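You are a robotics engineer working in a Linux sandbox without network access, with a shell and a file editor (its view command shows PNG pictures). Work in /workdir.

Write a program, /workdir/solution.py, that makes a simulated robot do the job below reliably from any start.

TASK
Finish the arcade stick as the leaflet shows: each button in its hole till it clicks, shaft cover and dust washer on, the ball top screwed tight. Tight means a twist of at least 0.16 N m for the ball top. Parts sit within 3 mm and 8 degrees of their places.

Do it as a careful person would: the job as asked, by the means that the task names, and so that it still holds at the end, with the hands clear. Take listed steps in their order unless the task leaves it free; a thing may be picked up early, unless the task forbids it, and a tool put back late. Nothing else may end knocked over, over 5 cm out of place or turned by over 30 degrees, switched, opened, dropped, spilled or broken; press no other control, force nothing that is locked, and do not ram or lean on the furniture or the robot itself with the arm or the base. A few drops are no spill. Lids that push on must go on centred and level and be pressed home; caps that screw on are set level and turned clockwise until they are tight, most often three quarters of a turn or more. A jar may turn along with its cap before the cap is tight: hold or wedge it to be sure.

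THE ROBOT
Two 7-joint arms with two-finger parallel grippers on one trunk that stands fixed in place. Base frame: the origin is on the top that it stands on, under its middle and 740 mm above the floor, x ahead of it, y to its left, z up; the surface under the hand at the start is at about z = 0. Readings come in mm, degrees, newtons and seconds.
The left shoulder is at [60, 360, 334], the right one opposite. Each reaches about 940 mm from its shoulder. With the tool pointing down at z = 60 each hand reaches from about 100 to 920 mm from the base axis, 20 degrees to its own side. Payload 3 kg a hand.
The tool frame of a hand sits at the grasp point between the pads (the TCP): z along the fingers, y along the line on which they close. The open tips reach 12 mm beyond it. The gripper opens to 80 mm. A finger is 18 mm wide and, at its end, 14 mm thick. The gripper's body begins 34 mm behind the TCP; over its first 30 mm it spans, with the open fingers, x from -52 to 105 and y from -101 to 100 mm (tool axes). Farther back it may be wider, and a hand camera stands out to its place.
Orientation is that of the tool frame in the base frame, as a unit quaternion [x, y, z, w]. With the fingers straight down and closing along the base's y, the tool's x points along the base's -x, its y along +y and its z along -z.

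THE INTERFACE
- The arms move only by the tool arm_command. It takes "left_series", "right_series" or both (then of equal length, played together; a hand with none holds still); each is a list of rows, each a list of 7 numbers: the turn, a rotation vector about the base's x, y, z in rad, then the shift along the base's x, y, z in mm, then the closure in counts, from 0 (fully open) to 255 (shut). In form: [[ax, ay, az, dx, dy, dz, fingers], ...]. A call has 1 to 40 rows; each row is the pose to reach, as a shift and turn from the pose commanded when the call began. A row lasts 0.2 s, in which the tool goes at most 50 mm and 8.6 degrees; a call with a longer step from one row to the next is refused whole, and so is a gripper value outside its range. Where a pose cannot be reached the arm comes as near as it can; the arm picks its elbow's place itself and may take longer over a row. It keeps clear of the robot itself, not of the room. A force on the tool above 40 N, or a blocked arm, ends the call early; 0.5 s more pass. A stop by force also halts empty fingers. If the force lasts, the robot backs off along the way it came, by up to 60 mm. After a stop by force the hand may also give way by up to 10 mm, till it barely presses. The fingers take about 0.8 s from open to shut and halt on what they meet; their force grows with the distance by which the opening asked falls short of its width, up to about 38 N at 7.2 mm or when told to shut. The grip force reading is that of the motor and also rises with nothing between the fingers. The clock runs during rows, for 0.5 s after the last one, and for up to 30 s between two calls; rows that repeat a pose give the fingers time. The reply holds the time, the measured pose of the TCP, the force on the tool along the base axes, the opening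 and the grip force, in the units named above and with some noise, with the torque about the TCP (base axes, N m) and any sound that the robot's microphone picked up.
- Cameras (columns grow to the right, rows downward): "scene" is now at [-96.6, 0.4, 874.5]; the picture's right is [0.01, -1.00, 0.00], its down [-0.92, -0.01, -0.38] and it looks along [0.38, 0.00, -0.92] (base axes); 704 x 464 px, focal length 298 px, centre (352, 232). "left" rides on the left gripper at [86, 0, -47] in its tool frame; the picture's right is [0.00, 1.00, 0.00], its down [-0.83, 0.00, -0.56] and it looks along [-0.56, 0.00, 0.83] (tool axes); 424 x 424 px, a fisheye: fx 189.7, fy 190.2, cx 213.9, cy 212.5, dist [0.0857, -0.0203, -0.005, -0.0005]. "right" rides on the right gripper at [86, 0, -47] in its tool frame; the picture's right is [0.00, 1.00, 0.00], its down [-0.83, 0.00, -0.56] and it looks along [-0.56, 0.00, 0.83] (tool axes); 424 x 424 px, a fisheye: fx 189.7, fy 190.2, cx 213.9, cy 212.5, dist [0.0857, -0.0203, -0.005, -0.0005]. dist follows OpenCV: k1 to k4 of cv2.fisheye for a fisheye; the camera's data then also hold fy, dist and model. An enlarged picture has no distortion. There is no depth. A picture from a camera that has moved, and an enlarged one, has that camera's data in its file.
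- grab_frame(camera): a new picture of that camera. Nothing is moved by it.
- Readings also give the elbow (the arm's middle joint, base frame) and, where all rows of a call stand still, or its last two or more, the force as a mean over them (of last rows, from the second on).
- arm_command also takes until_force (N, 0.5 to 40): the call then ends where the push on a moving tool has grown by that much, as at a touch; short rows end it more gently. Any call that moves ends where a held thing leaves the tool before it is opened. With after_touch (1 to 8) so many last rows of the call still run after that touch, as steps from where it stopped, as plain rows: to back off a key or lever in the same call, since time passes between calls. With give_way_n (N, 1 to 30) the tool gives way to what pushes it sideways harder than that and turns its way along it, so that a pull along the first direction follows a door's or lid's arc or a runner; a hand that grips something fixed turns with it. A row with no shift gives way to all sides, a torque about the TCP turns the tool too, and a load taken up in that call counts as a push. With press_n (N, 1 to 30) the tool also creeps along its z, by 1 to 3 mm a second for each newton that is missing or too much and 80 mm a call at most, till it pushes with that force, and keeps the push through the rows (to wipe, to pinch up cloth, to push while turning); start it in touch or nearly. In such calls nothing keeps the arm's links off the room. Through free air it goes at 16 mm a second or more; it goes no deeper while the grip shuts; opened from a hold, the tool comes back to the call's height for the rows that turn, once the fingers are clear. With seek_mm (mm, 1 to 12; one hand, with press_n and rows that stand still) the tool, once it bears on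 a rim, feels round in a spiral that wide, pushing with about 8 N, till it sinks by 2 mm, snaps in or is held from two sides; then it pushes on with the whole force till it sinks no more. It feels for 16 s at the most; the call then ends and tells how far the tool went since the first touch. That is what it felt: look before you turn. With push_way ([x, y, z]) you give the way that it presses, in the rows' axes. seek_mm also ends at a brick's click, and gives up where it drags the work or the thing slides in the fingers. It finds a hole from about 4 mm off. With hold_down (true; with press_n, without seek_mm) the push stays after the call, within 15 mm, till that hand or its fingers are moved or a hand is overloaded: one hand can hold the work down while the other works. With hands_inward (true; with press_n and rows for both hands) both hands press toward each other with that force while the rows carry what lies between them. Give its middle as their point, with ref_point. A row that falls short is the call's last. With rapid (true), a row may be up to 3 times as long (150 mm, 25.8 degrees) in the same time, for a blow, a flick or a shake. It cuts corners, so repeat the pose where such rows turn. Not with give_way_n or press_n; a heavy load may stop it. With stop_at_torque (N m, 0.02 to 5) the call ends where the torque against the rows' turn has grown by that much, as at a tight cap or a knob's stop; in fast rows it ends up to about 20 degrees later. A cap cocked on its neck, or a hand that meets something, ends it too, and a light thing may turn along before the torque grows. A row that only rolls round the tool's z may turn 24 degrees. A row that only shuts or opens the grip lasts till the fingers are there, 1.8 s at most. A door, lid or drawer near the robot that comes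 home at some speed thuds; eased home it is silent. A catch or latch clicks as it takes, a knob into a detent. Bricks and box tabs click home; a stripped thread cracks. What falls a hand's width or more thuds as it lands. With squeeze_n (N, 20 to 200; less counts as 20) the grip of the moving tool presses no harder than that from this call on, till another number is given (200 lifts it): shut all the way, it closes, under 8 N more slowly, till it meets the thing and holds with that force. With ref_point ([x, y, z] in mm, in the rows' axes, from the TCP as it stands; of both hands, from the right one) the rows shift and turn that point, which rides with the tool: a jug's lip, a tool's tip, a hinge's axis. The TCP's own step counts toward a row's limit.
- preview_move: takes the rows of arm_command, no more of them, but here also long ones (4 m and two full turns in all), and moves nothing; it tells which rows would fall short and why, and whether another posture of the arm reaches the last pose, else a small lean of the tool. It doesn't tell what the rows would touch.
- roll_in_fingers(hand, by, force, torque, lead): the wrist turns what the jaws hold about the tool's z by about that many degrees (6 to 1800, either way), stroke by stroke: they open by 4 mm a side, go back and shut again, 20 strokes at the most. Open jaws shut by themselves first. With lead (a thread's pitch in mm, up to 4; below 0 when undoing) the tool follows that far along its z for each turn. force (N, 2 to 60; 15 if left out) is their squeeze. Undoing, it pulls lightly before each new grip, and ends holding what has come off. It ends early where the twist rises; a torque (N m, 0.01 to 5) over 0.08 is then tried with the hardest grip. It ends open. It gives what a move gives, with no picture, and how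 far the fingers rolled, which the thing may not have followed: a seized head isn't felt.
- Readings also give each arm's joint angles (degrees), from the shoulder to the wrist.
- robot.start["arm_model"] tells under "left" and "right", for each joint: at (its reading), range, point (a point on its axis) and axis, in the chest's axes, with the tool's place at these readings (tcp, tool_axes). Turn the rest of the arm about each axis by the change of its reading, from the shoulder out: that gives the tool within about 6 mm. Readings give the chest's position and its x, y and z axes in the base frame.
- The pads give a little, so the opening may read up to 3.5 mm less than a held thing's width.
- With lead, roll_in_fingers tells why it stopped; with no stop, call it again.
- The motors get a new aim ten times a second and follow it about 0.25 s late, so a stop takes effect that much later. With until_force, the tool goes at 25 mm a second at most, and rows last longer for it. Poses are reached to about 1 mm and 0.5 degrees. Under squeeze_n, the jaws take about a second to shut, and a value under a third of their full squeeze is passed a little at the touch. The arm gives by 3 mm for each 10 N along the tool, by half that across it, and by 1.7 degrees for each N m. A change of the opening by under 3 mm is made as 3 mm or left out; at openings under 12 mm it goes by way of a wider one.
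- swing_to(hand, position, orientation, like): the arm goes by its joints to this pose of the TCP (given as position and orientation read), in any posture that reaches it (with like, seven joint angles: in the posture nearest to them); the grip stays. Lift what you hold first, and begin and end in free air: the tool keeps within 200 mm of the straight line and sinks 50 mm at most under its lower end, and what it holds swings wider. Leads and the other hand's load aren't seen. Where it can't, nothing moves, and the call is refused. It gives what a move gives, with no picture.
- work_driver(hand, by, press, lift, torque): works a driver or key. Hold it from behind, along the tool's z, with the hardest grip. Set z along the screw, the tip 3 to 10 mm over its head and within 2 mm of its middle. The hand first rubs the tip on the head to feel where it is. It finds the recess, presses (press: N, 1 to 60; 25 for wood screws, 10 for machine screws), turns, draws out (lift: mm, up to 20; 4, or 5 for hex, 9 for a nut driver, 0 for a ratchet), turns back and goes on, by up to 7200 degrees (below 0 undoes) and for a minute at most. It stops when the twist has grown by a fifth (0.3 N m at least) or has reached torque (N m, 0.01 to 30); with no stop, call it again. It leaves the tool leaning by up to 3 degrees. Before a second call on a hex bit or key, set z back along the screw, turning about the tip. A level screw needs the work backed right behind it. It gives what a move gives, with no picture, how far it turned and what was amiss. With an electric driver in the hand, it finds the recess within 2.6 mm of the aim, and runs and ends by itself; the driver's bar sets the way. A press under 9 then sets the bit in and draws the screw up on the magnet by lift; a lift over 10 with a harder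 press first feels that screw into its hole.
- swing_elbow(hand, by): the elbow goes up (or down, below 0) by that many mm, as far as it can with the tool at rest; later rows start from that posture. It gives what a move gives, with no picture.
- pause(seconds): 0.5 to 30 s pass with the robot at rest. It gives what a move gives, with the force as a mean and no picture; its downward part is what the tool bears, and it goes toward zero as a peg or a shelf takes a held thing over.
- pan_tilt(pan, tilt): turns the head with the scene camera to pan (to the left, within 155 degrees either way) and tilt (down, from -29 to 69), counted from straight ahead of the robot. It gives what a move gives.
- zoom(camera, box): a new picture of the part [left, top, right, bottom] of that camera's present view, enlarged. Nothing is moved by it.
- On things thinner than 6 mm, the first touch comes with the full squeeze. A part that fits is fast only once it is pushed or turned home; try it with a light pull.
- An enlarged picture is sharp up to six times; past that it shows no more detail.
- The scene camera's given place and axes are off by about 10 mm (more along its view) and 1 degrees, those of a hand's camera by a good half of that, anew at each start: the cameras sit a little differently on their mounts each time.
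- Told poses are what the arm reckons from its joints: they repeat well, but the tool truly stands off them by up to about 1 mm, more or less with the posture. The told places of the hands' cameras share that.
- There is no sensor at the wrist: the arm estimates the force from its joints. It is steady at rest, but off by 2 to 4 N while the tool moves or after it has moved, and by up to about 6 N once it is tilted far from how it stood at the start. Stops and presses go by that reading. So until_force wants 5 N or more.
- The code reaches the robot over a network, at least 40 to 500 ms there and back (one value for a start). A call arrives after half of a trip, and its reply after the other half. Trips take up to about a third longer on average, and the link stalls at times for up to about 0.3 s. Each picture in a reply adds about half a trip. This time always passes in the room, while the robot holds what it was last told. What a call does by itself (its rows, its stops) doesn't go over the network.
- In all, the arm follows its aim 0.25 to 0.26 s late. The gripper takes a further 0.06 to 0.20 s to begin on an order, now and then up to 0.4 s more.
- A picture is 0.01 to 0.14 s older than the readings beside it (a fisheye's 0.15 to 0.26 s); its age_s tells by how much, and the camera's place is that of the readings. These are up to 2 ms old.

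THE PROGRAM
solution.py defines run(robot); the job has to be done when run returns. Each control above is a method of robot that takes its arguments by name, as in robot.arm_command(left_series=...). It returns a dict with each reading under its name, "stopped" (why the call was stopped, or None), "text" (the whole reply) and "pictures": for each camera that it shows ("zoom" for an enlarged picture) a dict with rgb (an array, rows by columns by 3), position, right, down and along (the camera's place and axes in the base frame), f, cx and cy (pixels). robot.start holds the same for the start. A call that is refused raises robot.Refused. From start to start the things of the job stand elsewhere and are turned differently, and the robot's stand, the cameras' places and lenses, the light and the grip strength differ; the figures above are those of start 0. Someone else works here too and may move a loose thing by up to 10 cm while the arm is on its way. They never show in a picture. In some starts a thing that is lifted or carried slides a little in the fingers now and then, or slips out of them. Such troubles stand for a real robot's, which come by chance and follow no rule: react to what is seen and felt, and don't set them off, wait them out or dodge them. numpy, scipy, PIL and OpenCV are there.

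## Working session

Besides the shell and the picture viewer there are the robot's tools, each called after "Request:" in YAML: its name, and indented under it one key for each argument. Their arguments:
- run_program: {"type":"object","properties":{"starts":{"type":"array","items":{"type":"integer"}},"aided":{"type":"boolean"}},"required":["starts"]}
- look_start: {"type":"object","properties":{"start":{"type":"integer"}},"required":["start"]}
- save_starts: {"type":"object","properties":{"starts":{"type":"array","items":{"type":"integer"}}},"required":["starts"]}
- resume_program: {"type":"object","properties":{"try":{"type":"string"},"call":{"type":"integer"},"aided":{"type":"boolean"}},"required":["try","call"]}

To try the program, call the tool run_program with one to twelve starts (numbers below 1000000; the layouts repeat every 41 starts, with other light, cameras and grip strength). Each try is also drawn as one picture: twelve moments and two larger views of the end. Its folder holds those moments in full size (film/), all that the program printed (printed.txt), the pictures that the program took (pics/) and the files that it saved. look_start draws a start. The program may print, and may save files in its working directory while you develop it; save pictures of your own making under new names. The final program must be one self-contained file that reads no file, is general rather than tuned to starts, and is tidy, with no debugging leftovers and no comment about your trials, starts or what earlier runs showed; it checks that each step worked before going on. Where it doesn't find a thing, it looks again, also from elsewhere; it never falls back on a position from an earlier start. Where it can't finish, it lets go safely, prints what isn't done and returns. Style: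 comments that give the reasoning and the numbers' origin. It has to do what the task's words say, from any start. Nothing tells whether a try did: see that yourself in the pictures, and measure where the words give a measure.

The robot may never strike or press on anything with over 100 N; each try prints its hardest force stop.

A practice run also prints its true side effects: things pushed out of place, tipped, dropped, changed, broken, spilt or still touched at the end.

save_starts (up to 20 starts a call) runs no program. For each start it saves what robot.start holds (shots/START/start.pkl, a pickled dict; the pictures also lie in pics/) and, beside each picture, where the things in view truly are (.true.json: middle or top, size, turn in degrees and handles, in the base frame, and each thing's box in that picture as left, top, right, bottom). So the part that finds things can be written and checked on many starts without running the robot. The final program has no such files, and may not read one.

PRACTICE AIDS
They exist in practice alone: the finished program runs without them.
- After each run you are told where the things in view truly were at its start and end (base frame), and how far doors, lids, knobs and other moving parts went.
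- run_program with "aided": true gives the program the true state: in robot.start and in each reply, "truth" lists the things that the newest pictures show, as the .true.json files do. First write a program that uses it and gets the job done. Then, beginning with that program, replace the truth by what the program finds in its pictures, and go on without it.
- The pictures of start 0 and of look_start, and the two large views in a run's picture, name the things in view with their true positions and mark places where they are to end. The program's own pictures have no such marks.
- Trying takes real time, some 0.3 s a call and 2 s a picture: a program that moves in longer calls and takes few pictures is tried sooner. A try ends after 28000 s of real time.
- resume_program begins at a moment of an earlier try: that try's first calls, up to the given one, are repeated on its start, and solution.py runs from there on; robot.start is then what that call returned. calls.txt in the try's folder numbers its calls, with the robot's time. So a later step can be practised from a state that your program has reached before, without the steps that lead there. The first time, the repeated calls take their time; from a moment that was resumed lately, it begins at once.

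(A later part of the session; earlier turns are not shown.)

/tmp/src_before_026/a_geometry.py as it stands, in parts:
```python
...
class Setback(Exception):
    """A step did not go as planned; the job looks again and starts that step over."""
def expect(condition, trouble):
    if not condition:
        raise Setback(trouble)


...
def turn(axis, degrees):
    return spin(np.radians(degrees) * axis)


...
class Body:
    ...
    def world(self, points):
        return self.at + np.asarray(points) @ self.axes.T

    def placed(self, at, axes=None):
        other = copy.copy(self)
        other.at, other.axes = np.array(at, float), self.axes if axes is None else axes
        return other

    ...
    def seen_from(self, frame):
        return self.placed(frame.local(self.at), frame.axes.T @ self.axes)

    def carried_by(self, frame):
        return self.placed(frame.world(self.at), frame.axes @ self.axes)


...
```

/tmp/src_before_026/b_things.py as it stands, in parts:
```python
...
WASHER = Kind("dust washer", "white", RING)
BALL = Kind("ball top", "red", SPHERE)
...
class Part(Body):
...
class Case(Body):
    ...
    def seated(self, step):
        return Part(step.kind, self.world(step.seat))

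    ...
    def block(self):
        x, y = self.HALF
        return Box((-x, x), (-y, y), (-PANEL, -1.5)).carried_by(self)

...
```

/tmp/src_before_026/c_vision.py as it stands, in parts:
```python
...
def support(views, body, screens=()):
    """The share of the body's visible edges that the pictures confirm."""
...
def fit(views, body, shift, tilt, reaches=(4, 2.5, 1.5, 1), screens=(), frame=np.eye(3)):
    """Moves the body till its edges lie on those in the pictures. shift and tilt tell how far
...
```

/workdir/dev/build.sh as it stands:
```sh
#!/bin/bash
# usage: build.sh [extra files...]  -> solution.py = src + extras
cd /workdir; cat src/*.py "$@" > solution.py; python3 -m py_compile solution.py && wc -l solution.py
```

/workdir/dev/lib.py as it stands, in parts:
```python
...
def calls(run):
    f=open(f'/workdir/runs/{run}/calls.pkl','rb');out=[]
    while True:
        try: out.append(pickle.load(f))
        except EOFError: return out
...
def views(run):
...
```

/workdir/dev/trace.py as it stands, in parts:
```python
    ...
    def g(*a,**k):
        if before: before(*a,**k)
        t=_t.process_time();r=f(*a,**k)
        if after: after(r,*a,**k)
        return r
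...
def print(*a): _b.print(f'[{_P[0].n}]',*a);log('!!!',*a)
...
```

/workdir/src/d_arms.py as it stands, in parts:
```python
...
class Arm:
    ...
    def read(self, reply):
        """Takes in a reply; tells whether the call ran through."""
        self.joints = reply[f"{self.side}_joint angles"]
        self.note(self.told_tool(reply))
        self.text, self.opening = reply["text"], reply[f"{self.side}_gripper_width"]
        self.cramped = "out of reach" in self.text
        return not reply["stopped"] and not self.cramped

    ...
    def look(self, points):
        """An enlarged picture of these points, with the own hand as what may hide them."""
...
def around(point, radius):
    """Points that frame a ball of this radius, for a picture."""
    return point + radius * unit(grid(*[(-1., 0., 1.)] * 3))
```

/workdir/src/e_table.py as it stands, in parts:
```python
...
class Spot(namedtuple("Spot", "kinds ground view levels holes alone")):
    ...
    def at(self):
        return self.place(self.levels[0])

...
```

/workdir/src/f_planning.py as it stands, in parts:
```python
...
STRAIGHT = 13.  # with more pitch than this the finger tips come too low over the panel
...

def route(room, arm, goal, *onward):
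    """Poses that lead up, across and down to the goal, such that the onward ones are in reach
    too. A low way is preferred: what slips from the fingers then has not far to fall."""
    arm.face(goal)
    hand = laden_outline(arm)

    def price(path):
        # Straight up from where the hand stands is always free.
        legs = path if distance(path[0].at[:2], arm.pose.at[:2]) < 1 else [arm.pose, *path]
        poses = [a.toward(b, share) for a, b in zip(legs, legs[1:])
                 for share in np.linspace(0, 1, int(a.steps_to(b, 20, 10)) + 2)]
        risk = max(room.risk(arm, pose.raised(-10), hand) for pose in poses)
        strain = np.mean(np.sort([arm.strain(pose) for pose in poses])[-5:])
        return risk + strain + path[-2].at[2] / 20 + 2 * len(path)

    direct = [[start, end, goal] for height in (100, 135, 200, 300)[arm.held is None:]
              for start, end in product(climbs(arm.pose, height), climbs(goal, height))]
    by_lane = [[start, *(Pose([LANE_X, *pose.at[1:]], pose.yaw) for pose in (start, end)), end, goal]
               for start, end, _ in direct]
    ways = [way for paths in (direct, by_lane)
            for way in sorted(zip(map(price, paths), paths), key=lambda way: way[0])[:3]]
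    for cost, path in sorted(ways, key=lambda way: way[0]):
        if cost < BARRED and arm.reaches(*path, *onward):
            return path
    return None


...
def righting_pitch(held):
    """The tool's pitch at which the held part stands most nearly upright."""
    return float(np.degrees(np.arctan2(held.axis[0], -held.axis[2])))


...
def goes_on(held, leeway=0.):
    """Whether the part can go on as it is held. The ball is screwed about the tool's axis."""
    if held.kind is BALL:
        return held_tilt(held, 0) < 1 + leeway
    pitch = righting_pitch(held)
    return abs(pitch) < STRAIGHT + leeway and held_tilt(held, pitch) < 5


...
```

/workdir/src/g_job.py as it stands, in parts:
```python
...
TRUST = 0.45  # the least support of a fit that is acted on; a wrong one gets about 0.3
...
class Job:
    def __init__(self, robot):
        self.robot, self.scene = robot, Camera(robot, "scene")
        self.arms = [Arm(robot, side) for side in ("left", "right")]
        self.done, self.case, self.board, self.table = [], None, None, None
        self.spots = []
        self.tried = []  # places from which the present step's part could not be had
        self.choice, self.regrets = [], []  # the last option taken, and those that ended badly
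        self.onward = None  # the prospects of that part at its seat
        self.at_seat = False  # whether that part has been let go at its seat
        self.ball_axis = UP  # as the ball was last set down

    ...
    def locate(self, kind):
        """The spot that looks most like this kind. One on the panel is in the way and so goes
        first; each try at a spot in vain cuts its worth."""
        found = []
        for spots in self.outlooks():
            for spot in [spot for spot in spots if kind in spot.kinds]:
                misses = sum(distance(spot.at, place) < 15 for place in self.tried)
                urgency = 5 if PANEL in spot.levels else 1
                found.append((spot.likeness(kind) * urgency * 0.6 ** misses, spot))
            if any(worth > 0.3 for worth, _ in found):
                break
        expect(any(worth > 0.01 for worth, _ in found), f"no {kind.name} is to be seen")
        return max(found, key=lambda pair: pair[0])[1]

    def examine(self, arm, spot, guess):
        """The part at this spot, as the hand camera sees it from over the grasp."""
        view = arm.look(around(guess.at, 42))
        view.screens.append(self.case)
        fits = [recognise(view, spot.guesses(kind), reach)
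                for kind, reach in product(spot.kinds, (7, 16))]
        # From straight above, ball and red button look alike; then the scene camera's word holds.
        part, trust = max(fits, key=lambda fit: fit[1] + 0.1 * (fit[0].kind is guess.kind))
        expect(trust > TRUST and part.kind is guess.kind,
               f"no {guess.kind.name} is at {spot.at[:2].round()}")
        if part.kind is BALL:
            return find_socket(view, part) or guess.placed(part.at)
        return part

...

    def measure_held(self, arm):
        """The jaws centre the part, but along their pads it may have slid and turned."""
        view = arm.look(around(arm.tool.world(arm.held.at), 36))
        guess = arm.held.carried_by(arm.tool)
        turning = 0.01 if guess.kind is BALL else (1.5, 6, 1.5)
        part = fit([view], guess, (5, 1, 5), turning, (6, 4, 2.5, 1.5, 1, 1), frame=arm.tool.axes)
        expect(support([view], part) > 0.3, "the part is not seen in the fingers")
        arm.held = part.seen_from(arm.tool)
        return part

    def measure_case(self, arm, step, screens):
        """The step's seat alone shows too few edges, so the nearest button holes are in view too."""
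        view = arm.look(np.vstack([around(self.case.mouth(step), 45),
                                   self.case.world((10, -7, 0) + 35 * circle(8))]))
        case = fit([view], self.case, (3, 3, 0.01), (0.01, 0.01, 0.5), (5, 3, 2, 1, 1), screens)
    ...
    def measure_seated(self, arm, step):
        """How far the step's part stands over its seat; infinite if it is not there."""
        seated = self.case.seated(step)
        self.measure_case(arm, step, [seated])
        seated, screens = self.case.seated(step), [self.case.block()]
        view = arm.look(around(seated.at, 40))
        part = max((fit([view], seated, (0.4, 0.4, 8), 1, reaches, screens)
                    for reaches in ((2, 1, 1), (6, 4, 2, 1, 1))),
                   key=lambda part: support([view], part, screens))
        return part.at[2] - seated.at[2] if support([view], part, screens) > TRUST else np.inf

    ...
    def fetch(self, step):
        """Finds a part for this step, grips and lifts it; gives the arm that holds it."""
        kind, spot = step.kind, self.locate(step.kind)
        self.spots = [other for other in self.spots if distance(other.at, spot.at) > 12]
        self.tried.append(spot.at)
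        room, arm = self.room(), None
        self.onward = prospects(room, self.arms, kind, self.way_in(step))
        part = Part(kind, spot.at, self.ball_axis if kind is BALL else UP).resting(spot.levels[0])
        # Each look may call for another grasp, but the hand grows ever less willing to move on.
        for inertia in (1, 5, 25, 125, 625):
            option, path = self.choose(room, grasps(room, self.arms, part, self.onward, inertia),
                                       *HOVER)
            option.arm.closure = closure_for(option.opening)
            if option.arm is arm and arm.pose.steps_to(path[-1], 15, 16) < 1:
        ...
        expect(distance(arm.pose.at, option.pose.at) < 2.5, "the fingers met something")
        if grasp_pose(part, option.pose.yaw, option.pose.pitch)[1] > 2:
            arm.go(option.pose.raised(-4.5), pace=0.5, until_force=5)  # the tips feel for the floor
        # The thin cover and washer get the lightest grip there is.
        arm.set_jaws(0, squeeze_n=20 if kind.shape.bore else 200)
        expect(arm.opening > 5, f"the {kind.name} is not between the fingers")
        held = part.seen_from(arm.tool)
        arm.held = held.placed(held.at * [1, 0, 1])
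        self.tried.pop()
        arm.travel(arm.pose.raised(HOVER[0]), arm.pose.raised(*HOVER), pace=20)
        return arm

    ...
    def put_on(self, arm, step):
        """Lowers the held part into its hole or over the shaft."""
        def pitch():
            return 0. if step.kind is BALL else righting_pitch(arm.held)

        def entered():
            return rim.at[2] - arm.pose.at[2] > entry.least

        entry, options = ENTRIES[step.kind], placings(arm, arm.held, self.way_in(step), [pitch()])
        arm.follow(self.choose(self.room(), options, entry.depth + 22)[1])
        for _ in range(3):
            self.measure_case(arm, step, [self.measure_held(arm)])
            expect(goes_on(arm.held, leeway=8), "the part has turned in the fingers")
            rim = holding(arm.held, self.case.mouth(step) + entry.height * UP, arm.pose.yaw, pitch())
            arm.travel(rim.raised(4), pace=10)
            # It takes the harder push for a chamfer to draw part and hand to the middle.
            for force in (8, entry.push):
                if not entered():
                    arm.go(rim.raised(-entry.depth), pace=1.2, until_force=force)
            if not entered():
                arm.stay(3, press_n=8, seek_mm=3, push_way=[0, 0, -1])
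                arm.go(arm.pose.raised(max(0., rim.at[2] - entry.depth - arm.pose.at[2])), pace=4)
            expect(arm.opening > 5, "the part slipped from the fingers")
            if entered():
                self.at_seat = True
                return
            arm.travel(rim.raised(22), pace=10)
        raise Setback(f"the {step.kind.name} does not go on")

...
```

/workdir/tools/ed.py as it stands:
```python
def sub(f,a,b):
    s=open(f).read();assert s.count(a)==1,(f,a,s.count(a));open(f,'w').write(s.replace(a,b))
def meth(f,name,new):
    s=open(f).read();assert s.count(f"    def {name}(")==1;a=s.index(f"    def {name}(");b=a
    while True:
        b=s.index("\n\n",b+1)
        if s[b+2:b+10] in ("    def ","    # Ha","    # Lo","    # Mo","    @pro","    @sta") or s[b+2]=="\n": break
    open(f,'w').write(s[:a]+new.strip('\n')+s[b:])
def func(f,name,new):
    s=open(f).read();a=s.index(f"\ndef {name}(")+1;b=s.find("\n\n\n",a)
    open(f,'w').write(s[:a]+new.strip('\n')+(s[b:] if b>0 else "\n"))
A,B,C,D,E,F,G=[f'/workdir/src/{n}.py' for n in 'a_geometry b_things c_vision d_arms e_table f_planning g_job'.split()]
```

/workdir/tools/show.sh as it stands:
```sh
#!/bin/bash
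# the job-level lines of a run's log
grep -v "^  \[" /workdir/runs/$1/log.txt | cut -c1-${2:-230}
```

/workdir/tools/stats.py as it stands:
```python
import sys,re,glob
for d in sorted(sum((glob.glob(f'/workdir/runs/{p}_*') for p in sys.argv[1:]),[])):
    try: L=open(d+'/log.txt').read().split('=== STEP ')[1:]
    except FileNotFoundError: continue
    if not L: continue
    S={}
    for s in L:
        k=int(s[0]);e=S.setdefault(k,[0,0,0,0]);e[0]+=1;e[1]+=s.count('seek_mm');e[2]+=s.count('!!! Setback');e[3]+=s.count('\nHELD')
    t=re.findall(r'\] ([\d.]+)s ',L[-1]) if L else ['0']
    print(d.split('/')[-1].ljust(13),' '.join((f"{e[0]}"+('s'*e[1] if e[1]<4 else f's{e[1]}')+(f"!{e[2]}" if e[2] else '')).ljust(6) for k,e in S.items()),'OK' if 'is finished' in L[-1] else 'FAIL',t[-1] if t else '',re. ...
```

View /workdir/pics/a.png

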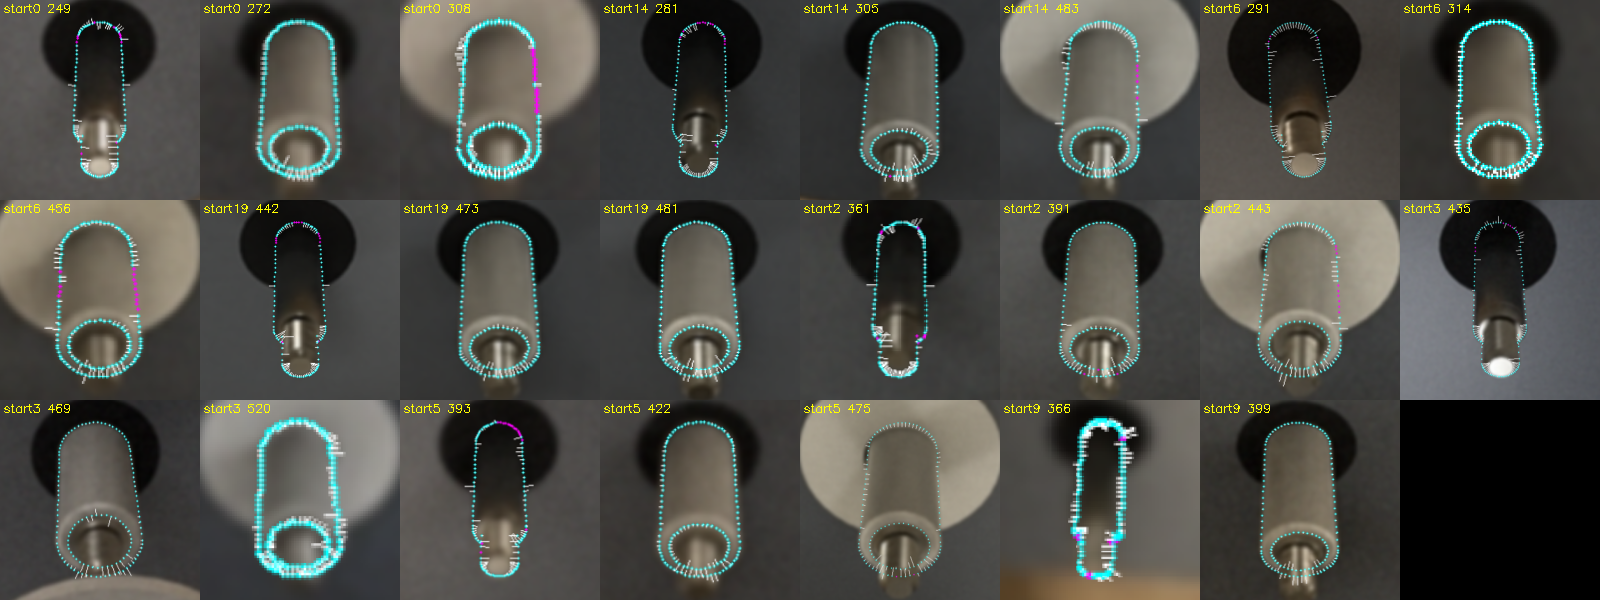

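```bash
cd /workdir && cat > /tmp/e2.py <<'EOF'
exec(open('/workdir/tools/ed.py').read())
meth(G,'measure_held','''
    def measure_held(self, arm):
        """The jaws centre the part, but along their pads it may have slid and turned."""
        view, frame = arm.look(around(arm.tool.world(arm.held.at), 36)), arm.tool.axes
        guess = arm.held.carried_by(arm.tool)
        turning = 0.01 if guess.kind is BALL else (1.5, 6, 1.5)
        fits = [fit([view], guess.placed(guess.at, turn(frame[:, 1], swivel) @ guess.axes),
                    (5, 1, 5), turning, (6, 4, 2.5, 1.5, 1, 1), frame=frame)
                for swivel in ((0,) if guess.kind is BALL else (0, -18, 18, -36, 36))]
        part = max(fits, key=lambda part: support([view], part) + 0.1 * (part is fits[0]))
        expect(support([view], part) > 0.3, "the part is not seen in the fingers")
        arm.held = part.seen_from(arm.tool)
        return part
''')
sub(G,'''        seated, screens = self.case.seated(step), [self.case.block()]
        view = arm.look(around(seated.at, 40))
        part = max((fit([view], seated, (0.4, 0.4, 8), 1, reaches, screens)
''','''        seated, screens = self.case.seated(step), [self.case]
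        view = arm.look(around(seated.at, 40))
        play = 1.2 if step.kind is WASHER else 0.4  # its own on the cover, and that of the cover
        part = max((fit([view], seated, (play, play, 8), 1, reaches, screens)
''')
sub(G,'''        expect(trust > TRUST and part.kind is guess.kind,
               f"no {guess.kind.name} is at {spot.at[:2].round()}")
''','''        if trust < TRUST or part.kind is not guess.kind:
            self.tried.append(spot.at)
            raise Setback(f"no {guess.kind.name} is at {spot.at[:2].round()}")
''')
sub(G,'''        self.tried.append(spot.at)
        room, arm''','''        room, arm''')
sub(G,'''        self.tried.pop()
''','')
sub(G,"# places from which the present step's part could not be had","# places at which the present step's part was looked for in vain")
sub(G,'urgency * 0.6 ** misses','urgency * 0.35 ** misses')
sub(G,'''            return 0. if step.kind is BALL else righting_pitch(arm.held)
''','''            most = {BALL: 0, WASHER: STRAIGHT}.get(step.kind, 90)
            return np.clip(righting_pitch(arm.held), -most, most)
''')
sub(G,'''            expect(goes_on(arm.held, leeway=8), "the part has turned in the fingers")
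''','''            # A washer that has tipped between the pads is tipped back by the cover's rim.
            expect(goes_on(arm.held, leeway=8) or step.kind is WASHER,
                   "the part has turned in the fingers")
''')
EOF
python3 /tmp/e2.py; cat > dev/t23.py <<'EOF'
exec(open('/workdir/dev/lib.py').read())
V=views('024_start19')
for n in (490,507,513):
    d=V[n];v=d['view'];seated=d['case'].seated(WASHER_STEP);screens=[d['case']]
    for play in (.4,1.2):
        p=max((fit([v],seated,(play,play,8),1,r,screens) for r in((2,1,1),(6,4,2,1,1))),key=lambda p:support([v],p,screens));print(n,play,p.at-seated.at,support([v],p,screens))
d=V[480];v=d['view'];h=d['arms'][1][2];g=Part(WASHER,h[1],h[2][:,2]).carried_by(d['tool']);fr=d['tool'].axes
for s in (0,-18,18,-36,36):
    p=fit([v],g.placed(g.at,turn(fr[:,1],s)@g.axes),(5,1,5),(1.5,6,1.5),(6,4,2.5,1.5,1,1),frame=fr);print(s,p.seen_from(d['tool']).at,round(p.tilt),round(support([v],p),2))
EOF
python3 dev/t23.py
```

```text
490 0.4 [-0.06 -0.02 -0.63] 0.4886568491459348
490 1.2 [-0.81 -0.41 -1.05] 0.7806229968286291
507 0.4 [-0.04 -0.02  0.29] 0.35992403489591357
507 1.2 [-1.23 -0.57 -0.9 ] 0.7726282132850643
513 0.4 [ 0.19 -0.22 -1.82] 0.9058357466819159
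513 1.2 [ 0.06 -0.64 -1.34] 0.8377319909321422
0 [-2.15 -0.06  7.82] 3 0.28
-18 [-1.97 -0.1   4.85] 16 0.29
18 [-0.63 -0.02  8.6 ] 22 0.39
-36 [ 2.58  0.2  11.53] 36 0.29
36 [-0.3   0.07  7.47] 34 0.35
```

```bash
cd /workdir && dev/build.sh dev/hook.py dev/trace.py
```

```text
1826 solution.py
```

Request:
run_program:
  starts: [17,7,4,9]
  aided: true

```text
start 17: the program ran to its end; ended at 1663 s after 1045 calls; force stops 2, the hardest at 48 N; side effects: none; picture: runs/026_start17/film.png
truly, at the start (base frame, mm): arcade stick case middle [270.0, -15.0, 45.0], turned -90.0 degrees; shaft cover middle [361.0, 271.0, 6.0], turned 19.0 degrees; dust washer middle [335.0, 224.0, 23.0], turned -77.0 degrees; large blue button middle [83.0, -165.0, 14.0], turned -116.0 degrees; large yellow button middle [242.0, 215.0, 14.0], turned -164.0 degrees; large red button middle [304.0, -315.0, 14.0], turned -24.0 degrees; large green button middle [414.0, -153.0, 14.0], turned 92.0 degrees; large red button middle [391.0, -213.0, 14.0], turned -100.0 degrees; large blue button middle [376.0, -358.0, 14.0], turned 57.0 degrees; small orange button middle [150.0, -209.0, 14.0], turned 161.0 degrees; ball top middle [414.0, 26.0, 16.0], turned -50.0 degrees; arcade stick leaflet middle [562.0, -10.0, 133.0], turned -90.0 degrees; hard drive middle [358.0, 317.0, 54.0], turned -90.0 degrees; hard drive middle [358.0, 355.0, 54.0], turned -90.0 degrees; hard drive middle [358.0, 393.0, 54.0], turned -90.0 degrees; peg board middle [361.0, 208.0, 13.0], turned -77.0 degrees
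truly, at the end (base frame, mm): arcade stick case middle [270.0, -15.0, 45.0], turned -90.0 degrees; shaft cover middle [361.0, 271.0, 6.0], turned 19.0 degrees; dust washer middle [335.0, 224.0, 23.0], turned -77.0 degrees; large blue button middle [282.0, -27.0, 47.0], turned -88.0 degrees; large yellow button middle [294.0, -64.0, 47.0], turned -164.0 degrees; large red button middle [255.0, -62.0, 47.0], turned -25.0 degrees; large green button middle [243.0, -23.0, 47.0], turned 77.0 degrees; large red button middle [292.0, -101.0, 47.0], turned -101.0 degrees; large blue button middle [253.0, -101.0, 47.0], turned 92.0 degrees; small orange button middle [328.0, 7.0, 47.0], turned 164.0 degrees; ball top middle [414.0, 26.0, 16.0], turned -50.0 degrees; server frame middle [270.0, 635.0, 25.0], turned -90.0 degrees; game server leaflet middle [569.0, 635.0, 133.0], turned -90.0 degrees; drive spacer middle [415.0, 635.0, 10.0], turned -90.0 degrees; hard drive middle [358.0, 431.0, 54.0], turned -90.0 degrees; thumb nut middle [284.0, 431.0, 26.0], turned -90.0 degrees
[332] Setback: no shaft cover is at [355. 270.]
[347] Setback: no shaft cover is at [424. 477.]
[369] Setback: no shaft cover is at [430. 436.]
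[380] Setback: no shaft cover is at [428. 351.]
[392] Setback: no shaft cover is at [428. 394.]
[425] Setback: the views of the shaft cover disagree
[443] Setback: no shaft cover is at [355. 270.]
[507] Setback: a move was stopped
[580] Setback: the fingers met something
[653] Setback: the fingers met something
[737] Setback: no shaft cover is at [ -6. 456.]
[797] Setback: no shaft cover is at [358. 658.]
[859] Setback: a move was stopped
[919] Setback: no shaft cover is at [262. 620.]
[981] Setback: a move was stopped
[1039] Setback: no shaft cover is at [428. 394.]
[1045] Not done: shaft cover, dust washer, ball top

start 7: the program ran to its end; ended at 1014 s after 522 calls; force stops 1, the hardest at 40 N; side effects: none; picture: runs/026_start7/film.png
truly, at the start (base frame, mm): arcade stick case middle [320.0, -65.0, 45.0], turned -90.0 degrees; dust washer middle [358.0, 196.0, 23.0], turned -97.0 degrees; large blue button middle [399.0, -291.0, 14.0], turned -168.0 degrees; large yellow button middle [127.0, -108.0, 14.0], turned -166.0 degrees; large red button middle [147.0, -263.0, 14.0], turned 7.0 degrees; large green button middle [234.0, -255.0, 14.0], turned 43.0 degrees; large red button middle [339.0, -295.0, 14.0], turned -46.0 degrees; large blue button middle [466.0, -110.0, 14.0], turned 106.0 degrees; small orange button middle [192.0, -97.0, 14.0], turned -67.0 degrees; ball top middle [141.0, 20.0, 16.0], turned -59.0 degrees; arcade stick leaflet middle [607.0, -46.0, 133.0], turned -92.0 degrees; hard drive middle [408.0, 267.0, 54.0], turned -90.0 degrees; peg board middle [377.0, 172.0, 13.0], turned -97.0 degrees; hard drive middle [408.0, 305.0, 54.0], turned -90.0 degrees; antenna middle [334.0, 261.0, 47.0],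 turned -90.0 degrees; hard drive middle [408.0, 343.0, 54.0], turned -90.0 degrees
truly, at the end (base frame, mm): arcade stick case middle [319.0, -65.0, 45.0], turned -90.0 degrees; shaft cover middle [311.0, 13.0, 66.0], turned -132.0 degrees; dust washer middle [311.0, 13.0, 53.0], turned -97.0 degrees; large blue button middle [331.0, -77.0, 47.0], turned -92.0 degrees; large yellow button middle [344.0, -114.0, 47.0], turned -167.0 degrees; large red button middle [305.0, -112.0, 47.0], turned -21.0 degrees; large green button middle [292.0, -73.0, 47.0], turned 46.0 degrees; large red button middle [342.0, -151.0, 47.0], turned -45.0 degrees; large blue button middle [303.0, -151.0, 47.0], turned 107.0 degrees; small orange button middle [377.0, -43.0, 47.0], turned -68.0 degrees; ball top middle [311.0, 13.0, 97.0], turned -126.0 degrees; server frame middle [320.0, 585.0, 25.0], turned -90.0 degrees; drive spacer middle [465.0, 585.0, 10.0], turned -90.0 degrees; game server leaflet middle [618.0, 585.0, 133.0], turned -90.0 degrees; card holder middle [340.0, 847.0, 11.0], turned -90.0 degrees
[61] Setback: no red button is at [142.  19.]
[219] Setback: no red button is at [142.  19.]
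[266] Setback: no free way is in reach
[522] The arcade stick is finished.

start 4: the program ran to its end; ended at 882 s after 494 calls; force stops 1, the hardest at 40 N; side effects: stick washer is still touched; picture: runs/026_start4/film.png
truly, at the start (base frame, mm): arcade stick case middle [171.0, -14.0, 45.0], turned 79.0 degrees; dust washer middle [345.0, 297.0, 23.0], turned -88.0 degrees; large blue button middle [324.0, 131.0, 14.0], turned 76.0 degrees; large yellow button middle [325.0, 50.0, 14.0], turned 10.0 degrees; large red button middle [322.0, -109.0, 14.0], turned 110.0 degrees; large green button middle [135.0, -224.0, 14.0], turned 160.0 degrees; large red button middle [464.0, -148.0, 14.0], turned -22.0 degrees; large blue button middle [318.0, -185.0, 14.0], turned -20.0 degrees; small orange button middle [433.0, 193.0, 14.0], turned 9.0 degrees; ball top middle [426.0, 65.0, 16.0], turned 87.0 degrees; arcade stick leaflet middle [583.0, 116.0, 133.0], turned -91.0 degrees; hard drive middle [408.0, 367.0, 54.0], turned -90.0 degrees; hard drive middle [408.0, 405.0, 54.0], turned -90.0 degrees; hard drive middle [408.0, 443.0, 54.0], turned -90.0 degrees; peg board middle [368.0, 276.0, 13.0], turned -88.0 degrees; hard drive middle [408.0, 481.0, 54.0], turned -90.0 degrees
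truly, at the end (base frame, mm): arcade stick case middle [171.0, -14.0, 45.0], turned 79.0 degrees; dust washer middle [329.0, -659.0, 392.0], turned 162.0 degrees; large blue button middle [161.0, 0.0, 47.0], turned 91.0 degrees; large yellow button middle [157.0, 39.0, 47.0], turned 25.0 degrees; large red button middle [194.0, 30.0, 47.0], turned 110.0 degrees; large green button middle [199.0, -11.0, 47.0], turned 68.0 degrees; large red button middle [166.0, 75.0, 47.0], turned -22.0 degrees; large blue button middle [204.0, 67.0, 47.0], turned -52.0 degrees; small orange button middle [109.0, -24.0, 47.0], turned 173.0 degrees; ball top middle [426.0, 65.0, 16.0], turned 87.0 degrees; server frame middle [320.0, 685.0, 25.0], turned -90.0 degrees; hard drive middle [408.0, 481.0, 54.0], turned -90.0 degrees; thumb nut middle [334.0, 481.0, 26.0], turned -90.0 degrees; drive spacer middle [465.0, 685.0, 10.0], turned -90.0 degrees; hard drive middle [408.0, 443.0, 54.0], turned -90.0 degrees; game server leaflet middle [619.0, 685.0, 133.0], turned -90.0 degrees
[264] Setback: no green button is at [ 134. -225.]
[427] Setback: no free way is in reach
[429] Setback: no free way is in reach
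[431] Setback: no free way is in reach
[433] Setback: no free way is in reach
[435] Setback: no free way is in reach
[437] Setback: no free way is in reach
[439] Setback: no free way is in reach
[441] Setback: no free way is in reach
[443] Setback: no free way is in reach
[445] Setback: no free way is in reach
[447] Setback: no free way is in reach
[449] Setback: no free way is in reach
[451] Setback: no free way is in reach
[453] Setback: no free way is in reach
[455] Setback: no free way is in reach
[457] Setback: no free way is in reach
[459] Setback: no free way is in reach
[461] Setback: no free way is in reach
[463] Setback: no free way is in reach
[465] Setback: no free way is in reach
[467] Setback: no free way is in reach
[469] Setback: no free way is in reach
[471] Setback: no free way is in reach
[473] Setback: no free way is in reach
[475] Setback: no free way is in reach
[477] Setback: no free way is in reach
[479] Setback: no free way is in reach
[481] Setback: no free way is in reach
[483] Setback: no free way is in reach
[485] Setback: no free way is in reach
[487] Setback: no free way is in reach
[489] Setback: no free way is in reach
[494] Not done: dust washer, ball top

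start 9: the program ran to its end; ended at 978 s after 483 calls; force stops 0; side effects: none; picture: runs/026_start9/film.png
truly, at the start (base frame, mm): arcade stick case middle [287.0, 31.0, 45.0], turned 8.0 degrees; shaft cover middle [456.0, 192.0, 14.0], turned -151.0 degrees; dust washer middle [339.0, 243.0, 23.0], turned -87.0 degrees; large blue button middle [240.0, -238.0, 14.0], turned -172.0 degrees; large yellow button middle [182.0, 234.0, 14.0], turned 108.0 degrees; large red button middle [455.0, -335.0, 14.0], turned 158.0 degrees; large green button middle [300.0, -240.0, 14.0], turned 102.0 degrees; large red button middle [366.0, -204.0, 14.0], turned 71.0 degrees; large blue button middle [227.0, -134.0, 14.0], turned -89.0 degrees; small orange button middle [61.0, 81.0, 14.0], turned 122.0 degrees; ball top middle [107.0, 251.0, 16.0], turned 2.0 degrees; hard drive middle [408.0, 355.0, 54.0], turned -90.0 degrees; hard drive middle [408.0, 317.0, 54.0], turned -90.0 degrees; hard drive middle [408.0, 393.0, 54.0], turned -90.0 degrees; hard drive middle [408.0, 431.0, 54.0], turned -90.0 degrees; antenna middle [334.0, 349.0, 47.0], turned -90.0 degrees
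truly, at the end (base frame, mm): arcade stick case middle [287.0, 30.0, 45.0], turned 8.0 degrees; shaft cover middle [211.0, 10.0, 66.0], turned 143.0 degrees; dust washer middle [210.0, 10.0, 53.0], turned -73.0 degrees; large blue button middle [374.0, 25.0, 47.0], turned -169.0 degrees; large yellow button middle [332.0, 60.0, 47.0], turned 63.0 degrees; large red button middle [368.0, 64.0, 47.0], turned 172.0 degrees; large green button middle [298.0, 4.0, 47.0], turned 72.0 degrees; large red button middle [335.0, 22.0, 47.0], turned 71.0 degrees; large blue button middle [297.0, 43.0, 47.0], turned -91.0 degrees; small orange button middle [256.0, 84.0, 47.0], turned 109.0 degrees; ball top middle [211.0, 10.0, 97.0], turned 24.0 degrees; server frame middle [320.0, 635.0, 25.0], turned -90.0 degrees; drive spacer middle [465.0, 635.0, 10.0], turned -90.0 degrees; hard drive middle [408.0, 431.0, 54.0], turned -90.0 degrees; game server leaflet middle [619.0, 635.0, 133.0], turned -90.0 degrees; thumb nut middle [334.0, 431.0, 26.0], turned -90.0 degrees
[131] Setback: no blue button is at [ 229. -134.]
[483] The arcade stick is finished.
```

```bash
cd /workdir; python3 tools/stats.py 026; tools/show.sh 026_start17 | awk '/STEP 7/{p=1} p' | cut -c1-250 | head -60; echo; tools/show.sh 026_start4 | awk '/STEP 7/{p=1} p' | cut -c1-200 | head -30; tools/show.sh 026_start7 | grep -B8 '!!!' | cut -c1-260
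```

```text
026_start17   1      1      1      1s     1      1      1s     16!16  FAIL 1662.8 ['162']
026_start4    1s     1s     1      1      1      2s!1   1s     2      1!32   FAIL 881.6 ['70']
026_start7    2!1    1      1      1s     4!2    1      1      1      1      1      OK 1014.0 ['75']
026_start9    1      1      2!1    1      1      1      1      1      1      2      OK 977.8 ['58']
=== STEP 7 shaft cover
SURVEY bal(413,26) dus(333,224) sha(355,270) sha(424,477) sha(427,351) sha(429,436) board [332.41 224.3   -0.  ]
LOCATE [354.99 269.52  13.5 ] 0.69 alone 0.78 [0]
PROSPECTS [262.8   63.65] [4. 6. 8. 3. 0.] [1. 1. 1. 1. 1.]
CHOOSE right [353.61 264.37  26.54] yaw 75 pitch -12.0 cost 112.1 best 9.0 crowd 0.0 way [400, 135, 85]
EXAMINE shaft cover spot off [-6.01 -1.48  7.5 ] true tilt 90 | found shaft cover [359.28 276.49   6.43] tilt 89.8 off [-1.72  5.49  0.43] true tilt 90 [('sha', 7, 0.51), ('sha', 16, 0.51)]
CHOOSE right [360.22 273.79  16.56] yaw 109 pitch -24.0 cost 297.0 best 72.2 crowd 0.0 way [135, 135, 73]
EXAMINE shaft cover spot off [-6.01 -1.48  7.5 ] true tilt 90 | found shaft cover [357.66 283.21   6.56] tilt 89.4 off [-3.34 12.21  0.56] true tilt 90 [('sha', 7, 0.41), ('sha', 16, 0.43)]
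!!! Setback: no shaft cover is at [355. 270.]
=== STEP 7 shaft cover
SURVEY bal(413,26) dus(333,224) sha(355,270) sha(424,477) sha(428,351) sha(429,436) board [332.45 224.27  -0.  ]
LOCATE [424.36 476.97  13.5 ] 0.62 alone 0.76 [0]
PROSPECTS [262.8   63.65] [4. 6. 8. 3. 0.] [1. 1. 1. 1. 1.]
CHOOSE left [424.52 477.25  27.55] yaw 60 pitch 9.0 cost 212.1 best 7.4 crowd 0.0 way [399, 135, 87]
EXAMINE shaft cover spot off [ 63.36 205.97   7.5 ] true tilt 90 | found shaft cover [415.63 472.45   6.55] tilt 89.9 off [ 54.63 201.45   0.55] true tilt 90 [('sha', 7, 0.37), ('sha', 16, 0.44)]
!!! Setback: no shaft cover is at [424. 477.]
=== STEP 7 shaft cover
SURVEY bal(413,26) dus(333,224) sha(355,270) sha(424,477) sha(428,351) sha(430,436) board [332.41 224.28  -0.  ]
LOCATE [429.71 436.16  13.5 ] 0.48 alone 0.71 [0]
PROSPECTS [262.8   63.65] [4. 6. 8. 3. 0.] [1. 1. 1. 1. 1.]
CHOOSE left [429.87 436.44  27.55] yaw 60 pitch 9.0 cost 217.3 best 7.6 crowd 0.0 way [400, 135, 87]
EXAMINE shaft cover spot off [ 68.71 165.16   7.5 ] true tilt 90 | found shaft cover [419.67 425.48   6.54] tilt 86.8 off [ 58.67 154.48   0.54] true tilt 90 [('sha', 7, 0.19), ('sha', 16, 0.55)]
CHOOSE left [408.58 425.42  13.95] yaw 0 pitch -3.0 cost 491.8 best 49.6 crowd 0.0 way [135, 135, 73]
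EXAMINE shaft cover spot off [ 68.71 165.16   7.5 ] true tilt 90 | found shaft cover [427.14 440.96   6.43] tilt 89.6 off [ 66.14 169.96   0.43] true tilt 90 [('sha', 7, 0.59), ('sha', 16, 0.59)]
CHOOSE left [427.08 444.36  16.78] yaw -89 pitch -27.0 cost 369.1 best 101.6 crowd 0.0 way [300, 300, 72]
EXAMINE shaft cover spot off [ 68.71 165.16   7.5 ] true tilt 90 | found shaft cover [419.44 440.17   6.64] tilt 89.4 off [ 58.44 169.17   0.64] true tilt 90 [('sha', 7, 0.19), ('sha', 16, 0.25)]
!!! Setback: no shaft cover is at [430. 436.]
=== STEP 7 shaft cover
SURVEY bal(413,26) dus(333,224) sha(355,270) sha(424,477) sha(428,351) sha(430,436) board [332.43 224.19  -0.  ]
LOCATE [427.92 351.33  13.5 ] 0.43 alone 0.73 [0]
PROSPECTS [262.8   63.65] [4. 6. 8. 3. 0.] [1. 1. 1. 1. 1.]
CHOOSE left [428.11 351.22  27.52] yaw -30 pitch 6.0 cost 200.4 best 8.0 crowd 0.0 way [399, 135, 87]
EXAMINE shaft cover spot off [66.92 80.33  7.5 ] true tilt 90 | found shaft cover [422.18 351.66   6.47] tilt 89.9 off [61.18 80.66  0.47] true tilt 90 [('sha', 7, 0.4), ('sha', 16, 0.4)]
!!! Setback: no shaft cover is at [428. 351.]
=== STEP 7 shaft cover
SURVEY bal(413,26) dus(333,224) sha(355,270) sha(424,477) sha(428,351) sha(429,436) board [332.44 224.28  -0.  ]
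LOCATE [428.15 394.12  13.5 ] 0.4 alone 0.69 [0]
PROSPECTS [262.8   63.65] [4. 6. 8. 3. 0.] [1. 1. 1. 1. 1.]
CHOOSE left [428.37 394.35  27.55] yaw 45 pitch 9.0 cost 227.1 best 7.8 crowd 0.0 way [400, 135, 87]
EXAMINE shaft cover spot off [ 67.15 123.12   7.5 ] true tilt 90 | found shaft cover [418.78 385.51   6.55] tilt 89.4 off [ 57.78 114.51   0.55] true tilt 90 [('sha', 7, 0.21), ('sha', 16, 0.36)]
!!! Setback: no shaft cover is at [428. 394.]
=== STEP 7 shaft cover
SURVEY bal(413,26) dus(333,224) sha(355,270) sha(424,477) sha(427,351) sha(429,436) board [332.44 224.29  -0.  ]
LOCATE [293.3  770.46  13.5 ] 0.46 alone 0.7 [0]
PROSPECTS [262.8   63.65] [4. 6. 8. 3. 0.] [1. 1. 1. 1. 1.]
CHOOSE left [293.62 770.55  27.55] yaw 15 pitch 9.0 cost 231.1 best 7.1 crowd 0.0 way [400, 135, 87]
EXAMINE shaft cover spot off [-67.7  499.46   7.5 ] true tilt 90 | found shaft cover [297.32 781.89   6.54] tilt 86.6 off [-63.68 510.89   0.54] true tilt 90 [('sha', 7, 0.45), ('sha', 16, 0.54)]
CHOOSE left [297.44 791.16  15.56] yaw 89 pitch 51.0 cost 278.7 best 52.3 crowd 0.0 way [135, 135, 62]
EXAMINE shaft cover spot off [-67.7  499.46   7.5 ] true tilt 90 | found shaft cover [292.84 774.46   6.48] tilt 86.3 off [-68.16 503.46   0.48] true tilt 90 [('sha', 7, 0.61), ('sha', 16, 0.49)]
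CHOOSE left [292.82 771.07  17.17] yaw 90 pitch -27.0 cost 306.1 best 55.4 crowd 0.0 way [135, 135, 73]
EXAMINE shaft cover spot off [-67.7  499.46   7.5 ] true tilt 90 | found shaft cover [295.76 784.33   6.33] tilt 89.7 off [-65.24 513.33   0.33] true tilt 90 [('sha', 7, 0.49), ('sha', 16, 0.58)]
CHOOSE left [295.77 784.65  14.52] yaw 88 pitch 9.0 cost 521.0 best 337.1 crowd 0.0 way [135, 135, 74]
EXAMINE shaft cover spot off [-67.7  499.46   7.5 ] true tilt 90 | found shaft cover [294.13 765.88   6.44] tilt 89.7 off [-66.87 494.88   0.44] true tilt 90 [('sha', 7, 0.5), ('sha', 16, 0.46)]
CHOOSE left [295.21 775.1   15.92] yaw 83 pitch 51.0 cost 644.4 best 407.7 crowd 0.0 way [135, 135, 62]
EXAMINE shaft cover spot off [-67.7  499.46   7.5 ] true tilt 90 | found shaft cover [285.63 759.58   6.58] tilt 86.9 off [-75.37 488.58   0.58] true tilt 90 [('sha', 7, 0.51), ('sha', 16, 0.7)]
!!! Setback: the views of the shaft cover disagree
=== STEP 7 shaft cover
SURVEY bal(413,26) dus(333,224) sha(355,270) sha(424,477) sha(428,351) sha(429,436) board [332.42 224.23  -0.  ]
LOCATE [354.99 269.52  13.5 ] 0.86 alone 0.78 [0]
PROSPECTS [262.8   63.65] [4. 6. 8. 3. 0.] [1. 1. 1. 1. 1.]

=== STEP 7 shaft cover
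SURVEY bal(426,63) sha(173,203) dus(347,295) sha(491,405) sha(492,447) board [346.64 295.25  -0.  ]
LOCATE [172.65 202.63  13.5 ] 0.54 alone 1.0 [0]
PROSPECTS [162.84 -91.87] [0. 0. 0. 0. 0.] [30. 30. 30. 30. 30.]
CHOOSE right [172.63 202.53  27.51] yaw 75 pitch -3.0 cost 40.7 best 39.5 crowd 0.0 way [399, 135, 87]
EXAMINE shaft cover spot off [ 3.65  0.63 -0.5 ] true tilt 0 | found shaft cover [169.67 202.15  13.36] tilt 0.2 off [ 0.67  0.15 -0.64] true tilt 0 [('sha', 7, 0.82), ('sha', 16, 0.82)]
CHOOSE right [169.66 202.05  27.36] yaw 75 pitch -3.0 cost 33.6 best 33.6 crowd 0.0 way [135, 135, 87]
CHOOSE right [350.01 -14.28  27.68] yaw 75 pitch -3.6 cost 3.7 best 3.7 crowd 0.0 way [100, 100, 57]
=== STEP 7 shaft cover
SURVEY bal(426,63) dus(347,295) sha(352,-15) sha(491,405) sha(492,447) board [346.69 295.24  -0.  ]
LOCATE [351.94 -15.38  13.5 ] 0.81 alone 1.0 [0]
PROSPECTS [162.84 -91.87] [0. 0. 0. 0. 0.] [30. 30. 30. 30. 30.]
CHOOSE left [351.94 -15.38  27.5 ] yaw 0 pitch 0.0 cost 6.6 best 6.6 crowd 0.0 way [399, 135, 87]
EXAMINE shaft cover spot off [ 1.94 -1.38 -0.5 ] true tilt 0 | found shaft cover [350.19 -14.32  13.34] tilt 0.3 off [ 0.19 -0.32 -0.66] true tilt 0 [('sha', 7, 0.76), ('sha', 16, 0.76)]
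CHOOSE left [350.22 -14.31  27.34] yaw 0 pitch 0.0 cost 2.6 best 2.6 crowd 0.0 way [135, 135, 87]
CHOOSE left [162.92 -91.98  79.77] yaw -60 pitch -0.3 cost 27.3 best 2.2 crowd 0.0 way [100, 138, 138]
HELD [-1.25 -0.18 14.87] axis [-0.03 -0.   -1.  ] support 0.74 off [ 0.49 -1.88 -1.56] true tilt 1
CASE [170.22 -14.33  52.5 ] 78.89 moved [ 0.26 -0.54 -0.  ] support 0.8
CASE [170.27 -14.18  52.5 ] 78.91 moved [ 0.05  0.15 -0.  ] support 0.8
SEATED shaft cover -0.24 off [-0.88 -0.26  0.  ] true tilt 0
=== STEP 8 dust washer
SURVEY bal(426,63) dus(347,295) board [346.69 295.16  -0.  ]
LOCATE [346.99 295.41  23.  ] 2.09 alone 1.0 [22.0, 10.0, 0]
PROSPECTS [163.12 -92.26] [1. 0. 0. 0. 0.] [30. 30. 30. 30. 30.]
CHOOSE right [347.14 294.86  31.13] yaw 105 pitch -15.0 cost 47.3 best 29.7 crowd 0.0 way [399, 135, 89]
EXAMINE dust washer spot off [ 1.99 -1.59  0.  ] true tilt 0 | found dust washer [344.88 297.28  23.1 ] tilt 0.4 off [-0.12  0.28  0.1 ] true tilt 0 [('dus', 7, 0.95), ('dus', 16, 0.95)]
CHOOSE right [344.88 296.95  31.15] yaw 90 pitch -9.0 cost 37.4 best 34.7 crowd 0.0 way [135, 135, 90]
EXAMINE dust washer spot off [ 1.99 -1.59  0.  ] true tilt 0 | found dust washer [344.84 297.08  22.99] tilt 0.2 off [-0.16  0.08 -0.01] true tilt 0 [('dus', 7, 0.97), ('dus', 16, 0.97)]
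CHOOSE right [344.84 296.75  31.04] yaw 90 pitch -9.0 cost 45.6 best 44.4 crowd 0.0 way [135, 135, 90]
!!! Setback: no free way is in reach
CALIB [ -2.22   1.16 -14.11] [-0.14  0.56 -0.66] [319.94 -65.    52.5 ] -89.82 [0.86, 0.91, 0.88, 0.86] [([320.0, -65.0, 45.0], -90.0)]
CALIB [  5.61 -11.38  10.87] [ 0.35  0.31 -0.5 ] [319.94 -65.    52.5 ] -89.82 [0.94] [([320.0, -65.0, 45.0], -90.0)]
=== STEP 0 red button
SURVEY red(142,19) red(148,-264) red(194,-98) red(340,-297) red(459,539) red(460,573) yel(128,-108) gre(235,-255) blu(401,-292) blu(470,-112) sha(238,176) dus(357,195) dus(474,290) sha(481,335) board [356.94 195.55  -0.  ]
LOCATE [142.02  18.89  14.5 ] 1.49 alone 1.0 [0]
PROSPECTS [ 342.21 -150.93] [2. 2. 2. 2. 2.] [ 4.  9. 11.  5.  0.]
CHOOSE right [142.33  19.2   30.28] yaw 225 pitch -12.0 cost 19.7 best 11.9 crowd 0.0 way [400, 135, 89]
EXAMINE red button spot off [ -4.98 281.89   0.5 ] true tilt 0 | found ball top [141.2   19.69  15.25] tilt 0.0 off [ 0.2  -0.31 -0.75] true tilt 0 [('red', 7, 0.38), ('red', 16, 0.37), ('bal', 7, 0.89), ('bal', 16, 0.89), ('ora',
!!! Setback: no red button is at [142.  19.]
--
CASE [319.98 -65.11  52.5 ] -90.14 moved [-0.15  0.18 -0.  ] support 0.79
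SEATED blue button -0.01 off [-0.23 -0.07 -0.4 ] true tilt 0
=== STEP 4 red button
SURVEY red(142,19) red(148,-264) red(194,-97) red(459,539) red(460,573) gre(234,-255) sha(238,176) dus(357,195) dus(472,290) sha(481,335) board [356.92 195.49  -0.  ]
LOCATE [141.97  18.85  14.5 ] 1.49 alone 1.0 [0]
PROSPECTS [ 304.87 -112.08] [30.  5.  0.  7. 30.] [30. 10. 10.  6. 30.]
CHOOSE left [142.08  18.85  30.21] yaw -180 pitch -3.0 cost 31.6 best 15.8 crowd 0.0 way [400, 135, 90]
EXAMINE red button spot off [-200.03  169.85  -32.5 ] true tilt 0 | found ball top [140.74  19.63  15.33] tilt 0.0 off [-0.26 -0.37 -0.67] true tilt 0 [('red', 7, 0.39), ('red', 16, 0.39), ('bal', 7, 0.85), ('bal', 16, 0.85), ('or
!!! Setback: no red button is at [142.  19.]
--
CHOOSE right [ 370.73 -290.56   31.28] yaw -45 pitch 54.1 cost 11.4 best 9.0 crowd 0.0 way [100, 100, 61]
=== STEP 4 red button
SURVEY red(142,19) red(194,-98) red(369,-289) red(459,538) red(460,573) gre(234,-255) sha(238,176) dus(357,195) dus(472,413) sha(480,293) sha(481,335) board [356.94 195.58  -0.  ]
LOCATE [ 369.48 -289.31   14.5 ] 1.45 alone 1.0 [0]
PROSPECTS [ 304.87 -112.08] [30.  5.  0.  7. 30.] [30. 10. 10.  6. 30.]
CHOOSE left [ 369.41 -289.24   30.21] yaw -45 pitch -3.0 cost 18.3 best 13.3 crowd 0.0 way [399, 135, 90]
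EXAMINE red button spot off [ 0.48 -1.31  0.5 ] true tilt 0 | found red button [ 369.   -288.25   14.31] tilt 0.7 off [ 0.   -0.25  0.31] true tilt 0 [('red', 7, 0.78), ('red', 16, 0.78), ('bal', 7, 0.35), ('bal', 16, 0.35), ('ora
CHOOSE left [ 368.83 -288.16   30.01] yaw -45 pitch -3.0 cost 10.7 best 5.7 crowd 0.0 way [135, 135, 89]
!!! Setback: no free way is in reach
--
CHOOSE right [145.84  18.59  18.33] yaw 165 pitch 0.0 cost 27.6 best 2.7 crowd 0.0 way [135, 135, 78]
SOCKET (array([-0.02, -0.89,  0.46]), 62.4) off [-0.27  0.43 -0.6 ] true tilt 60
INSPECTED [ 0.04  0.02 -1.  ] 2.6
CHOOSE right [311.31   8.42  98.93] yaw 90 pitch 0.0 cost 11.8 best 11.8 crowd 0.0 way [300, 300, 300, 300, 129]
HELD [-5.23  0.06  2.5 ] axis [ 0.04  0.02 -1.  ] support 0.85 off [ 0.37  0.33 -1.41] true tilt 1
CASE [320.35 -64.74  52.5 ] -89.83 moved [ 0.35  0.03 -0.  ] support 0.74
CASE [319.97 -65.18  52.5 ] -89.62 moved [-0.38 -0.44 -0.  ] support 0.71
SEATED ball top -0.93 off [ 0.45 -0.24 -0.5 ] true tilt 0
!!! The arcade stick is finished.
```

```bash
cd /workdir && ls runs/026_start17/v3[2-4]*.jpg runs/026_start17/v4[3-4]*.jpg; python3 - <<'EOF'
exec(open('dev/lib.py').read())
C=calls('026_start17')
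z=[(i,c) for i,c in enumerate(C) if c[0]=='zoom' and c[1]['camera']=='scene' and 300<i<335]
print([i for i,c in z])
im=z[0][1][2]['pictures']['zoom']['rgb'];print(im.shape)
a=cv2.resize(im[60:330,0:400],None,fx=2.4,fy=2.4,interpolation=cv2.INTER_CUBIC)
fs=sorted(glob.glob('runs/026_start17/v3[2-3]*.jpg')+glob.glob('runs/026_start17/v4[3-4]*.jpg'))
b=[cv2.resize(np.array(Image.open(f)),(480,480)) for f in fs[:4]]
W=np.zeros((648+480,1920,3),np.uint8);W[:648,:960]=a
for k,x in enumerate(b): W[648:,480*k:480*k+480]=x
Image.fromarray(W[:,:480*max(2,len(b))]).save('pics/a.png')
EOF
```

```text
runs/026_start17/v327.jpg
runs/026_start17/v332.jpg
runs/026_start17/v347.jpg
runs/026_start17/v438.jpg
runs/026_start17/v443.jpg
[322]
(464, 704, 3)
```

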